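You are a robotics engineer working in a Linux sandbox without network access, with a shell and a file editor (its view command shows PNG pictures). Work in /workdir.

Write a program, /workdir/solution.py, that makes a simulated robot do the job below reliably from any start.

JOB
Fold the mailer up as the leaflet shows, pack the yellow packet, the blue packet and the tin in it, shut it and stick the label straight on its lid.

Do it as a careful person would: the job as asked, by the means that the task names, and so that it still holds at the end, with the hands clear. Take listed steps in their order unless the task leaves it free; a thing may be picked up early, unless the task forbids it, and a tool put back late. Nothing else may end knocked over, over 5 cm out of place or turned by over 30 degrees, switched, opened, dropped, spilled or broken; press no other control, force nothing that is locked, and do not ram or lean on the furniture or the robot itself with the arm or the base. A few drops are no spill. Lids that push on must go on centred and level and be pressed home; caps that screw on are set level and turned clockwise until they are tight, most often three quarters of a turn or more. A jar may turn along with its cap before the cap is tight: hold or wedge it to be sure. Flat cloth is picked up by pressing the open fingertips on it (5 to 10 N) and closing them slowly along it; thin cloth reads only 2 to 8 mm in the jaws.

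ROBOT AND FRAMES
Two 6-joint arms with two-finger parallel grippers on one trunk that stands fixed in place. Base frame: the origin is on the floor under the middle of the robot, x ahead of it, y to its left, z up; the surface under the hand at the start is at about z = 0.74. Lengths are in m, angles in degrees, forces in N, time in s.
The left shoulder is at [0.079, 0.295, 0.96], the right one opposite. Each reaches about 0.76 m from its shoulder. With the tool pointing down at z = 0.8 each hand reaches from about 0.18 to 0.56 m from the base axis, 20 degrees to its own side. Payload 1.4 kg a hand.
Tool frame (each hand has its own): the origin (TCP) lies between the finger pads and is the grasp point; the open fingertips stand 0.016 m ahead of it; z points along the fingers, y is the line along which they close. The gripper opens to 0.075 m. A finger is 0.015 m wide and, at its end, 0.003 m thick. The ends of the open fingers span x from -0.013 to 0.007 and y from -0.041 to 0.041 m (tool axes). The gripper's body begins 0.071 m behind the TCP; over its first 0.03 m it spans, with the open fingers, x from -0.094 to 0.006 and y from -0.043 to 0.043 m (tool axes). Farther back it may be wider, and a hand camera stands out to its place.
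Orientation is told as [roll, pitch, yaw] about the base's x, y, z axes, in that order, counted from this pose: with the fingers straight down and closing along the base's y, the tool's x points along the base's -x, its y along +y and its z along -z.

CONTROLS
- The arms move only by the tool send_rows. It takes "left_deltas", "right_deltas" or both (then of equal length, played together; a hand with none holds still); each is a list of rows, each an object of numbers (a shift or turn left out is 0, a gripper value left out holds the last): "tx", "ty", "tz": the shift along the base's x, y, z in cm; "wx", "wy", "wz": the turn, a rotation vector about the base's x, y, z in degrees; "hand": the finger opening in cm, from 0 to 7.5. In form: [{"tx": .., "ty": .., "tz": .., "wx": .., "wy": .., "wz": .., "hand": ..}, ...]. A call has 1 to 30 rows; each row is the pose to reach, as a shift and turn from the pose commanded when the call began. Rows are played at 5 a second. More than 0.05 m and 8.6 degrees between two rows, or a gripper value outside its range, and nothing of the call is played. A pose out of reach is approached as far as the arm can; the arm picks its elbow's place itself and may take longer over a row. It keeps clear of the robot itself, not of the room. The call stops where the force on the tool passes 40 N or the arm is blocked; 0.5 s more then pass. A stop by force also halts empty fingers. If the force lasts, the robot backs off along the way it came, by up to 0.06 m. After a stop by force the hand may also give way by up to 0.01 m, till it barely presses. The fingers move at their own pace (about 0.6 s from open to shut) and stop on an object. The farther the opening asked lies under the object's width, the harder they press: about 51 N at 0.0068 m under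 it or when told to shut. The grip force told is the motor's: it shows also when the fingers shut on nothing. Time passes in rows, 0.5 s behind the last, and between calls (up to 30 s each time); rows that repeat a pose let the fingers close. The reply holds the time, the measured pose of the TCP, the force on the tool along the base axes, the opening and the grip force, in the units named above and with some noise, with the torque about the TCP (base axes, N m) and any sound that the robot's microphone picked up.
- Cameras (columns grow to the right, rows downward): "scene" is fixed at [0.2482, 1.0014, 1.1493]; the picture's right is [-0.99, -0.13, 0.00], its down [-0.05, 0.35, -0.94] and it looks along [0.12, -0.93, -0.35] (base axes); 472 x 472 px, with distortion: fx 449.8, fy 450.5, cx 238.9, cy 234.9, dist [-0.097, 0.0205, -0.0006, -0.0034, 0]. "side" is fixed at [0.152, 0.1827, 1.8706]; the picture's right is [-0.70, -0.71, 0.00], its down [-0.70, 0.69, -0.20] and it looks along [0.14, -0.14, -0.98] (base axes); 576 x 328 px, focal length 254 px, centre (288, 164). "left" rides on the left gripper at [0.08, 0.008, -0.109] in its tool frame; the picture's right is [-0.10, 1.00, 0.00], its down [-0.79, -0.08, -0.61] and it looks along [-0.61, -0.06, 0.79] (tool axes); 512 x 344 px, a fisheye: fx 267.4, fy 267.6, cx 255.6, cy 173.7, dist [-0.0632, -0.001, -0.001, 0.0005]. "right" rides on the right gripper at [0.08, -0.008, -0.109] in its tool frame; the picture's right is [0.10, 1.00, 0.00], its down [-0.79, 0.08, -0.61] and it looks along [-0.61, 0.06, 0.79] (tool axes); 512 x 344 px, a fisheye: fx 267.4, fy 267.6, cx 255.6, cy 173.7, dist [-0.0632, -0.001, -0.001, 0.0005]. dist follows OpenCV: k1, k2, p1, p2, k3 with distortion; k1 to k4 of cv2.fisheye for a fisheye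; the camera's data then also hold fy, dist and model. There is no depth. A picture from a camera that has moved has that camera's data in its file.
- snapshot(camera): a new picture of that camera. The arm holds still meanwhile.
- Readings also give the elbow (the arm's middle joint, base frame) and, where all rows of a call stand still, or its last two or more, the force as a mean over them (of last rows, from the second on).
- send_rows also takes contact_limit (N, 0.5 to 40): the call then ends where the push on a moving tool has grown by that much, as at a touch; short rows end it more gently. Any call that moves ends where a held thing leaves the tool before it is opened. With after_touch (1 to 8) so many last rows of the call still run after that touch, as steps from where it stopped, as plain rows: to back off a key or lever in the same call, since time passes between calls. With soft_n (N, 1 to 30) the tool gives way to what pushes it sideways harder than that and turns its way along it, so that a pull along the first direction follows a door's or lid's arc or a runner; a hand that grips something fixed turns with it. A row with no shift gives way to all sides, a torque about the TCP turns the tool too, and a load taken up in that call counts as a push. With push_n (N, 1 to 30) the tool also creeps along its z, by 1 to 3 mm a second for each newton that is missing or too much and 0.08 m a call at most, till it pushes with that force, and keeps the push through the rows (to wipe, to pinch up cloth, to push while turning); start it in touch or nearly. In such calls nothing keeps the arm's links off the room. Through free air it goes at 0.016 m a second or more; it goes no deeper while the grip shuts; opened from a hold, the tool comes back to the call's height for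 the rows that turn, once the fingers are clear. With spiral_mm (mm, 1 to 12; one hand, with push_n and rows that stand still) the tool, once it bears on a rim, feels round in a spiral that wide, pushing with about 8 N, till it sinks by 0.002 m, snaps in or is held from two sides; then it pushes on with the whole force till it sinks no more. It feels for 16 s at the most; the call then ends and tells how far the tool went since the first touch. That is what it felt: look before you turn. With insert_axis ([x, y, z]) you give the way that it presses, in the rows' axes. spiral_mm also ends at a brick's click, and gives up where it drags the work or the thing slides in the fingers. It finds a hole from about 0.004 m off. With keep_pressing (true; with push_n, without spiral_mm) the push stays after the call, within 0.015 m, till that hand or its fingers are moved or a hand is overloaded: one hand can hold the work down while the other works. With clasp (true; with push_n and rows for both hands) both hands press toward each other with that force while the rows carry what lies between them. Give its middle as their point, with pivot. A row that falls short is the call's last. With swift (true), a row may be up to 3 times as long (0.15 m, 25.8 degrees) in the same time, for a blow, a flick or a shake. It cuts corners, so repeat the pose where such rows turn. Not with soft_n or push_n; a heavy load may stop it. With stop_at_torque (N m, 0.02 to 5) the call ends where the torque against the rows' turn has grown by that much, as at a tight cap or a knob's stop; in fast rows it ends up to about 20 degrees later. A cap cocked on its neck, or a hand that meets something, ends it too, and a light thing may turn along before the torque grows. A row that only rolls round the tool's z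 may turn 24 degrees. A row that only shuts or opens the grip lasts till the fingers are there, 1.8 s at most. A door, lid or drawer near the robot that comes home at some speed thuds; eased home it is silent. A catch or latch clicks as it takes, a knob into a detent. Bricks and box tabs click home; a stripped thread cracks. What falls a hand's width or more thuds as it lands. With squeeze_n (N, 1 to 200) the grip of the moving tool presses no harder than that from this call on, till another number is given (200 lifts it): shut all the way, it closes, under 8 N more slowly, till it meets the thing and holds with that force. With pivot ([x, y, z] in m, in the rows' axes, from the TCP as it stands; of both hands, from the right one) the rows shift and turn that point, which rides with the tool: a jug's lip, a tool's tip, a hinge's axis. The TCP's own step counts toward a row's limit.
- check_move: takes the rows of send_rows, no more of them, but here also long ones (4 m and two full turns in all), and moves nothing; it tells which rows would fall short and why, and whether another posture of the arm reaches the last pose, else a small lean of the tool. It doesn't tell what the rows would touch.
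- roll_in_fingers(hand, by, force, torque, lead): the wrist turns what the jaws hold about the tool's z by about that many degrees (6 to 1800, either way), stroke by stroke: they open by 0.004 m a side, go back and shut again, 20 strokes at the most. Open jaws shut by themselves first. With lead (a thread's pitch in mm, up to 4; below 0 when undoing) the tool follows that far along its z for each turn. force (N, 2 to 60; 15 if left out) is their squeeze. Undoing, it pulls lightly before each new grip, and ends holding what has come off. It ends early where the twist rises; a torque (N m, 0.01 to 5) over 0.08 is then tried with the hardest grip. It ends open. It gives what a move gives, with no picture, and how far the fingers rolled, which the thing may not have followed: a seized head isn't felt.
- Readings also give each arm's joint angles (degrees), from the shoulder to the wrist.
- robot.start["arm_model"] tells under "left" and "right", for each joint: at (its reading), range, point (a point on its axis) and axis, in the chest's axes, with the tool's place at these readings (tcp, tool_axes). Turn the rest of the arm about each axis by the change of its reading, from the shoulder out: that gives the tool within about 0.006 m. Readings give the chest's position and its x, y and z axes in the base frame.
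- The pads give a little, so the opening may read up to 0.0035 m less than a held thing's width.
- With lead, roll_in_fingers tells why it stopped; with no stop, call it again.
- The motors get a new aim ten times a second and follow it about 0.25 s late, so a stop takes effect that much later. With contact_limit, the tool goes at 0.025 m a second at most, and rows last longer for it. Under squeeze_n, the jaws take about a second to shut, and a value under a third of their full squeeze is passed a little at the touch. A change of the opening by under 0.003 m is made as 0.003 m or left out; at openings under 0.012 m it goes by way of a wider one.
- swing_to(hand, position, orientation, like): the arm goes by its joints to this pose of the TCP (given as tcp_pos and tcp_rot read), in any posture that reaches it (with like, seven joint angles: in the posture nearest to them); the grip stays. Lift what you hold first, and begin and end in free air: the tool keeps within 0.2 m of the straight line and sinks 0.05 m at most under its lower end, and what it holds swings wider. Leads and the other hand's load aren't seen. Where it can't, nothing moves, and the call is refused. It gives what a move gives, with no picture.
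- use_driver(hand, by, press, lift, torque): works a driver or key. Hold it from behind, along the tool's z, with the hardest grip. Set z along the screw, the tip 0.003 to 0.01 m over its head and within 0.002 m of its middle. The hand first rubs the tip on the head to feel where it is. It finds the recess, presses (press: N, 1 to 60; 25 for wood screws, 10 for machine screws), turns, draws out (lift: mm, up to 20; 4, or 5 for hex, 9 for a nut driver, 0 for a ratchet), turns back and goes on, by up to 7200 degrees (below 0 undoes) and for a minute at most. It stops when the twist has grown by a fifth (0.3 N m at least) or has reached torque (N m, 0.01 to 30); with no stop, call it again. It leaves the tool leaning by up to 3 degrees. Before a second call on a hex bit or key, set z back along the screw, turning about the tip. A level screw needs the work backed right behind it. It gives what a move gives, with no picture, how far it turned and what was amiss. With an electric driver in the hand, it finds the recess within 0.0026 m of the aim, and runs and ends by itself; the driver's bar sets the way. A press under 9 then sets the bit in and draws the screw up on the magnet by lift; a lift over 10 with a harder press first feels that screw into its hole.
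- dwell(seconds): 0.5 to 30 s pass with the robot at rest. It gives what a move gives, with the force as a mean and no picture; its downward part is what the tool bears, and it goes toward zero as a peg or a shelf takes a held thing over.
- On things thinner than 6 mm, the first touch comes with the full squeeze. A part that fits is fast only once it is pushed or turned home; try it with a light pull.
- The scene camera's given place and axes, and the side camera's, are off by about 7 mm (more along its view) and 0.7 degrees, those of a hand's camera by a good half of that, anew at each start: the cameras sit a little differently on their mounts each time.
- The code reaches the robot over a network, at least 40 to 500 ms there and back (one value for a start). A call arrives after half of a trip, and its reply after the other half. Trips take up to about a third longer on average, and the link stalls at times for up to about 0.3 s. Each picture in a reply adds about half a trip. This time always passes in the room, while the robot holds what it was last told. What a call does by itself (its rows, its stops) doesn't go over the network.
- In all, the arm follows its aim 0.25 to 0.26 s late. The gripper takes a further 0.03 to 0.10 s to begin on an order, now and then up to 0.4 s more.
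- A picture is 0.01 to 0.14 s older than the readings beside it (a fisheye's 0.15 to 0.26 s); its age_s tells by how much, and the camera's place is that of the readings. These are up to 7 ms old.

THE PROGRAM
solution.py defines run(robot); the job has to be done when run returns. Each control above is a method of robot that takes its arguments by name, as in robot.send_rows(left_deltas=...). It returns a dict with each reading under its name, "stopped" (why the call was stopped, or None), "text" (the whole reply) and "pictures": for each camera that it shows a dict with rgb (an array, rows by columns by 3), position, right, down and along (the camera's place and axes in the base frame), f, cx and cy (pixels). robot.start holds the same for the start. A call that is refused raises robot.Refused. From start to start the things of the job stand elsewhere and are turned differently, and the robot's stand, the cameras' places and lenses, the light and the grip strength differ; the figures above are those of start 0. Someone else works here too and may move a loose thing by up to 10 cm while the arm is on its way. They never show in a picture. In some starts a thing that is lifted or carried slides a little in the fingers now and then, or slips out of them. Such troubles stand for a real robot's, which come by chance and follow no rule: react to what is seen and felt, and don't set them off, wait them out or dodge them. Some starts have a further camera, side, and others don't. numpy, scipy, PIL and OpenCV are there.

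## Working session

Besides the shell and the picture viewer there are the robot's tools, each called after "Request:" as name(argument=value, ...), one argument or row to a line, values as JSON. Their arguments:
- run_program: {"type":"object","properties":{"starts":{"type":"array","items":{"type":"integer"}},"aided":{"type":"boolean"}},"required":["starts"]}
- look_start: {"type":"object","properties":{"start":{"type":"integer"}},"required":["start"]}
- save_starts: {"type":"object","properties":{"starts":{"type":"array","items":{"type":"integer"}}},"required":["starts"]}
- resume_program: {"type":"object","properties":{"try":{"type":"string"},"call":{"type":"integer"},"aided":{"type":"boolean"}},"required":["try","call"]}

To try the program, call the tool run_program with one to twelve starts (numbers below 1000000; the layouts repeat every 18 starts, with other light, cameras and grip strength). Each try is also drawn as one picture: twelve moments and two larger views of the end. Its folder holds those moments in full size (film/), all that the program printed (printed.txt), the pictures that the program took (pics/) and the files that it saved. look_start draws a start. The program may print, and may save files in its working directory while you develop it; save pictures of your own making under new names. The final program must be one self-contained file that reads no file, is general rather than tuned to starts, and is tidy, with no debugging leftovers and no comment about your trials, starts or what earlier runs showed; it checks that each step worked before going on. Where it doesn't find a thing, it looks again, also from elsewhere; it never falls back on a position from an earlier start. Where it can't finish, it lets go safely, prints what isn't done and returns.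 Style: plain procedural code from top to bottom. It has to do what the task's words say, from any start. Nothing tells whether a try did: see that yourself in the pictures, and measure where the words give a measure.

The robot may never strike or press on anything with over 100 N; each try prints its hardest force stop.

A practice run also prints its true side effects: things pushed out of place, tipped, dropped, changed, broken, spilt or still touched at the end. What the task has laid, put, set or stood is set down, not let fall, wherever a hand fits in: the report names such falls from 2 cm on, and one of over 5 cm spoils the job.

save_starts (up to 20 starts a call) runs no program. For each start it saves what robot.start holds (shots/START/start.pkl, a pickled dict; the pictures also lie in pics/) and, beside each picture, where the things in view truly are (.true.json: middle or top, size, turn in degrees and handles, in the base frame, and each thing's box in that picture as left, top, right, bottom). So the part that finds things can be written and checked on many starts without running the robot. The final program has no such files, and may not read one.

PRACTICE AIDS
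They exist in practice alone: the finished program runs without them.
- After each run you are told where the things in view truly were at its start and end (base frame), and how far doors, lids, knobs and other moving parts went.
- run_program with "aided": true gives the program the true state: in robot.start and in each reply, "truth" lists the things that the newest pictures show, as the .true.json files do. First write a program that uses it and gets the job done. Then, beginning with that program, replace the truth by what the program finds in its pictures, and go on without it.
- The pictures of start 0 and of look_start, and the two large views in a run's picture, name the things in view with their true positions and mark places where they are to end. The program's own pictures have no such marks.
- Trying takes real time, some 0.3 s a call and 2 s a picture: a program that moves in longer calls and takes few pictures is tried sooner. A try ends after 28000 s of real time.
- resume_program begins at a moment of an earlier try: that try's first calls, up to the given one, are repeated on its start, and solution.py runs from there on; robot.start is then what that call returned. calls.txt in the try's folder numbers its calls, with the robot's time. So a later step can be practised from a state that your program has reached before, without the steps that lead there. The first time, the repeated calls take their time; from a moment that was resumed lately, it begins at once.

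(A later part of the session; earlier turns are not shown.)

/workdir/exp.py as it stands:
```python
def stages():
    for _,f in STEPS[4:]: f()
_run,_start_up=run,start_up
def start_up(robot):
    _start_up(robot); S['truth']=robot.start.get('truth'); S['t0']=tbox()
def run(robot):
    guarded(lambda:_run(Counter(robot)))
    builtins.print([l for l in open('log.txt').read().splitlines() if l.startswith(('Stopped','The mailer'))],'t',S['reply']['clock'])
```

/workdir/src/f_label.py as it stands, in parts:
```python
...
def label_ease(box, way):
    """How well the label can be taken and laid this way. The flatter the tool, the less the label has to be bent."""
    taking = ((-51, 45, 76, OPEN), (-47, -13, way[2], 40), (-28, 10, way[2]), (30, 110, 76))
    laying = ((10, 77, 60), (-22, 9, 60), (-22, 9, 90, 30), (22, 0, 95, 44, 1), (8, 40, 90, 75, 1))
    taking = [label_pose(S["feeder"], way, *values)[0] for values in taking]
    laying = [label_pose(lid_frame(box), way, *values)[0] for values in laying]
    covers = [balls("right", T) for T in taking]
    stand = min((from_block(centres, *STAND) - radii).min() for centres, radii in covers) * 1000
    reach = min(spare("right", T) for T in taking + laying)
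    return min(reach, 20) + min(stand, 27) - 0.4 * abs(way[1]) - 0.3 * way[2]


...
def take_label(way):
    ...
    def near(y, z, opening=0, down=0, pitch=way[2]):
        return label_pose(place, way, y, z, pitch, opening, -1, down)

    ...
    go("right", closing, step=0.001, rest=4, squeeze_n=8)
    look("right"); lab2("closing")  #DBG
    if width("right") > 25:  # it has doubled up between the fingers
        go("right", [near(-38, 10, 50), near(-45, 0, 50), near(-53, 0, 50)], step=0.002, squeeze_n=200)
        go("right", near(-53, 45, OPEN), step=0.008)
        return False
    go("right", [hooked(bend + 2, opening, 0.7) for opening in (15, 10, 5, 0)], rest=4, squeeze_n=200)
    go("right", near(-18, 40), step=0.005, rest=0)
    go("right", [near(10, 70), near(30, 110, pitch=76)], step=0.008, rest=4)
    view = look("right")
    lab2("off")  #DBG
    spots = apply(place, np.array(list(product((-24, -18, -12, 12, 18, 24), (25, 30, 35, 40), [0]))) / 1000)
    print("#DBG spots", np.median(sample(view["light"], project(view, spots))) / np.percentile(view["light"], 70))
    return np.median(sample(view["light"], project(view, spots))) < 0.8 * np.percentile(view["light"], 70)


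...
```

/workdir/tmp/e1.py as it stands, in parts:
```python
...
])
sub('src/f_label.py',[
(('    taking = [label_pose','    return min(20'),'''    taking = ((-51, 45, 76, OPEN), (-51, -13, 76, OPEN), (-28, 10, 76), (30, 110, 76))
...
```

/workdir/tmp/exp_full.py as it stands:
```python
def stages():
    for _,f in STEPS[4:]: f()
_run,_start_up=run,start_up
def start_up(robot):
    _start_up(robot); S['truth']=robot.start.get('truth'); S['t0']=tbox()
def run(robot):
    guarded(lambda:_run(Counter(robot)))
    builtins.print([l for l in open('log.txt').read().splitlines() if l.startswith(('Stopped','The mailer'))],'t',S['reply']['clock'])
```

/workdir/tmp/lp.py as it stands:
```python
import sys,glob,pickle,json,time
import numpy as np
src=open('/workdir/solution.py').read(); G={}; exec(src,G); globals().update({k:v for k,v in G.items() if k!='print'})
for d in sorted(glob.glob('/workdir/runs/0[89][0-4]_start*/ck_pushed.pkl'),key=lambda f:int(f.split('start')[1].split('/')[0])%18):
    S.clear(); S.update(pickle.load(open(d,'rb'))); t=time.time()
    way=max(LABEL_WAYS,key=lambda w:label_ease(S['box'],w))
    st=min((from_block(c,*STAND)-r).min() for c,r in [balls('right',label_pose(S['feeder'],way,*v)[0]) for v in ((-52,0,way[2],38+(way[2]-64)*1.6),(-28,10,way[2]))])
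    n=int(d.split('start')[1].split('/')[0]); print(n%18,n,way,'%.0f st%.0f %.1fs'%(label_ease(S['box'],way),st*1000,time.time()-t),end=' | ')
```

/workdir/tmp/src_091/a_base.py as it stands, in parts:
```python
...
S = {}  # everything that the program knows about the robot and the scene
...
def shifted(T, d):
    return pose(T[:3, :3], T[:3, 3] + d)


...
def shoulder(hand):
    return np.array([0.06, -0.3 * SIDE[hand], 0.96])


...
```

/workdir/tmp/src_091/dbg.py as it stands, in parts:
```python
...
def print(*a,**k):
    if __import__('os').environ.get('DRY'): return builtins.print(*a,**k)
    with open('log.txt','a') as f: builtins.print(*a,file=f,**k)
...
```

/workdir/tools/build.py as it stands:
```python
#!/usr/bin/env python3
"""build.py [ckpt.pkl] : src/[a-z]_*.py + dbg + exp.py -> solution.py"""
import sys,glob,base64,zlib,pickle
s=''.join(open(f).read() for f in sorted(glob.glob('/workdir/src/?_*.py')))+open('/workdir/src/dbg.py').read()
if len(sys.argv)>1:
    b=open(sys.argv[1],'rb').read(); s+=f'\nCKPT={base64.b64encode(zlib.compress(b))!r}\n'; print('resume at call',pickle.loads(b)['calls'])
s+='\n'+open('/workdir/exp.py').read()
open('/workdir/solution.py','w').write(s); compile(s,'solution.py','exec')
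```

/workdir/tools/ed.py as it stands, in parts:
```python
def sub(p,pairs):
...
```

```bash
cd /workdir; python3 - <<'E'
import sys; sys.path.insert(0,'tools')
from ed import sub
sub('src/f_label.py',[
('''(-47, -13, way[2], 40), (-28, 10, way[2]), (30, 110, 76))''','''(-48, -13, way[2], 45), (-28, 10, way[2]), (25, 110, way[2]))'''),
('''min(reach, 20) + min(stand, 27)''','''min(reach, 14) + min(stand, 18)'''),
('''near(30, 110, pitch=76)]''','''near(25, 110)]''')])
E
python3 tools/build.py; python3 tmp/lp.py; echo; sed -n '/^def push_mailer/,/^def take/p' src/f_label.py | head -3; grep -h "DBG spots" runs/091*/log.txt | awk '{printf "%.2f ",$3}'
```

```text
0 162 (1, 0, 64) 13 st46 0.1s | 1 163 (-1, 0, 64) 13 st181 0.1s | 2 254 (1, 0, 64) 13 st111 0.1s | 2 164 (1, 0, 64) 12 st113 0.1s | 3 255 (-1, 0, 64) 13 st193 0.1s | 3 219 (-1, 0, 64) 13 st192 0.1s | 3 201 (-1, 0, 64) 13 st191 0.1s | 4 166 (-1, 0, 64) 13 st167 0.1s | 4 256 (-1, 0, 64) 13 st166 0.1s | 5 167 (1, 0, 76) 9 st26 0.1s | 6 204 (-1, 0, 64) 13 st223 0.1s | 6 258 (-1, 0, 64) 13 st223 0.1s | 7 205 (1, -10, 76) 1 st16 0.1s | 7 169 (1, -10, 76) 1 st16 0.1s | 8 224 (-1, 0, 64) 13 st40 0.1s | 9 189 (1, 0, 64) 13 st99 0.1s | 9 261 (1, 5, 64) 11 st95 0.1s | 9 243 (1, 5, 64) 10 st94 0.1s | 9 171 (1, 5, 64) 11 st95 0.1s | 10 262 (1, 0, 70) 11 st35 0.1s | 10 208 (1, 0, 70) 11 st38 0.1s | 11 227 (1, 0, 64) 10 st186 0.1s | 11 263 (1, 0, 64) 13 st186 0.1s | 11 209 (1, 0, 64) 13 st186 0.1s | 12 174 (1, 0, 64) 12 st136 0.1s | 13 175 (1, 0, 64) 13 st111 0.1s | 14 266 (1, 0, 64) 13 st143 0.1s | 14 176 (1, 0, 64) 13 st142 0.1s | 15 267 (1, 0, 64) 13 st242 0.1s | 15 177 (1, 0, 64) 13 st242 0.1s | 16 232 (1, 0, 64) 13 st125 0.1s | 16 268 (1, 0, 64) 13 st125 0.1s | 16 214 (1, 0, 64) 13 st126 0.1s | 17 215 (1, 0, 64) 13 st239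 0.1s | 17 269 (-1, 0, 64) 13 st229 0.1s | 
def push_mailer(goal):
    """Push the shut mailer to the right with the open left fingers."""
    R, start = lean(0, 45), S["box"]
0.47 0.43 0.46 1.38 0.42 0.43 0.45 1.48 0.44 0.42 0.45 0.41 0.45 0.41 
```

```bash
cd /workdir; python3 - <<'E'
import sys; sys.path.insert(0,'tools')
from ed import sub
sub('src/f_label.py',[
('''(-48, -13, way[2], 45), (-28, 10, way[2]), (25, 110, way[2]))''','''(-28, 8, way[2]), (30, 0, way[2]), (25, 110, way[2]))''')])
E
python3 tools/final.py; python3 tools/build.py; python3 tmp/lp.py | tr '|' '\n' | awk '{print $1,$3,$4,$5,$7}' | uniq | tr '\n' '|'; cp -r src tmp/src_093; cat tools/dry.py | head -20
```

```text
undefined set()
unused set()
2210 lines; >120: 0 max 120
no docstring: ['start_up']
0 (1, 0, 64) st46|1 (-1, 0, 64) st181|2 (1, 0, 64) st111|2 (1, 0, 64) st113|3 (-1, 0, 64) st193|3 (-1, 0, 64) st192|3 (-1, 0, 64) st191|4 (-1, 0, 64) st167|4 (-1, 0, 64) st166|5 (1, 0, 73) st21|6 (-1, 0, 64) st223|7 (1, 0, 76) st14|7 (1, 0, 76) st13|8 (-1, 0, 64) st40|9 (1, 0, 64) st99|9 (1, 5, 64) st95|9 (1, 5, 64) st94|9 (1, 5, 64) st95|10 (1, 0, 67) st28|10 (1, 0, 67) st31|11 (1, 0, 64) st186|12 (1, 0, 64) st136|13 (1, 0, 64) st111|14 (1, 0, 64) st143|14 (1, 0, 64) st142|15 (1, 0, 64) st242|16 (1, 0, 64) st125|16 (1, 0, 64) st126|17 (1, 0, 64) st239|17 (-1, 0, 64) st229|    |#!/usr/bin/env python3
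"""dry.py : run solution.py (with embedded checkpoint) on a fake ideal robot; reports joint limits only"""
import sys,io,contextlib,os
os.chdir('/workdir/tmp'); os.environ['DRY']='1'
g={}; exec(open('/workdir/solution.py').read(),g); S=g['S']; np=g['np']
class Fake:
    start={}; Refused=Exception
    def reply(s):
        r=dict(S['reply']); r['stopped']=None; r.setdefault('clock',0); r['left_grip_width']=.045; r['text']=''; [r.setdefault(h+k,v) for h in g['HANDS'] for k,v in (('_ft_force',[0,0,0]),('_grip_width',0))]; S.setdefault('truth',[]); r={k:v for k,v in r.items() if 'out of reach' not in k}
        for h in g['HANDS']:
            q=g['ik'](h,S['aim'][h])[0]-S['offset'][h]; T=g['fk'](h,q)
            r[h+'_tcp_pos']=T[:3,3]; r[h+'_tcp_rot']=g['Rotation'].from_matrix(T[:3,:3]@np.diag([-1.,1,-1])).as_euler('xyz',degrees=True)
        return r
    def send_rows(s,**k):
        for h in g['HANDS']:
            if h+'_deltas' in k and 'hand' in k[h+'_deltas'][-1]: W[h]=k[h+'_deltas'][-1]['hand']*10
            low[h]=min(low[h],g['spare'](h,S['aim'][h]))
        return s.reply()
    def dwell(s,**k): return s.reply()
    def snapshot(s,**k): return {}
```

```bash
cd /workdir; cp tmp/exp_full.py exp.py; cat >> exp.py <<'E'
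_pack,_note,_slide=pack_good,note_goods,slide_in_fingers
def note_goods(view):
    r=_note(view)
    if S.get('inject') and 'blue packet' in r:
        P=S['goods']['blue packet']; d=P[:3,0]*np.sign(P[:3,0]@(P[:3,3]-shoulder('left')))
        S['goods']['blue packet']=shifted(P,d*S['inject'])
    return r
def slide_in_fingers(name,tilt):
    r=_slide(name,tilt)
    if S.get('skip'): S['skip']-=1; return 0
    return r
def pack_good(name):
    f=S['feeder'][:2,3]
    if name=='blue packet' and 'inject' not in S:
        S['inject']=.042 if np.hypot(*(f-(.42,-.37)))<.025 else -.042 if np.hypot(*(f-(.40,-.28)))<.025 else 0
        S['skip']=2 if S['inject']>0 else 0; print('#DBG inject',S['inject'])
    return _pack(name)
_pick=pick_good
def pick_good(names):
    r=_pick(names)
    if 'inject' in S: S['inject']=0
    return r
E
python3 tools/build.py
```

```text
(no output)
```

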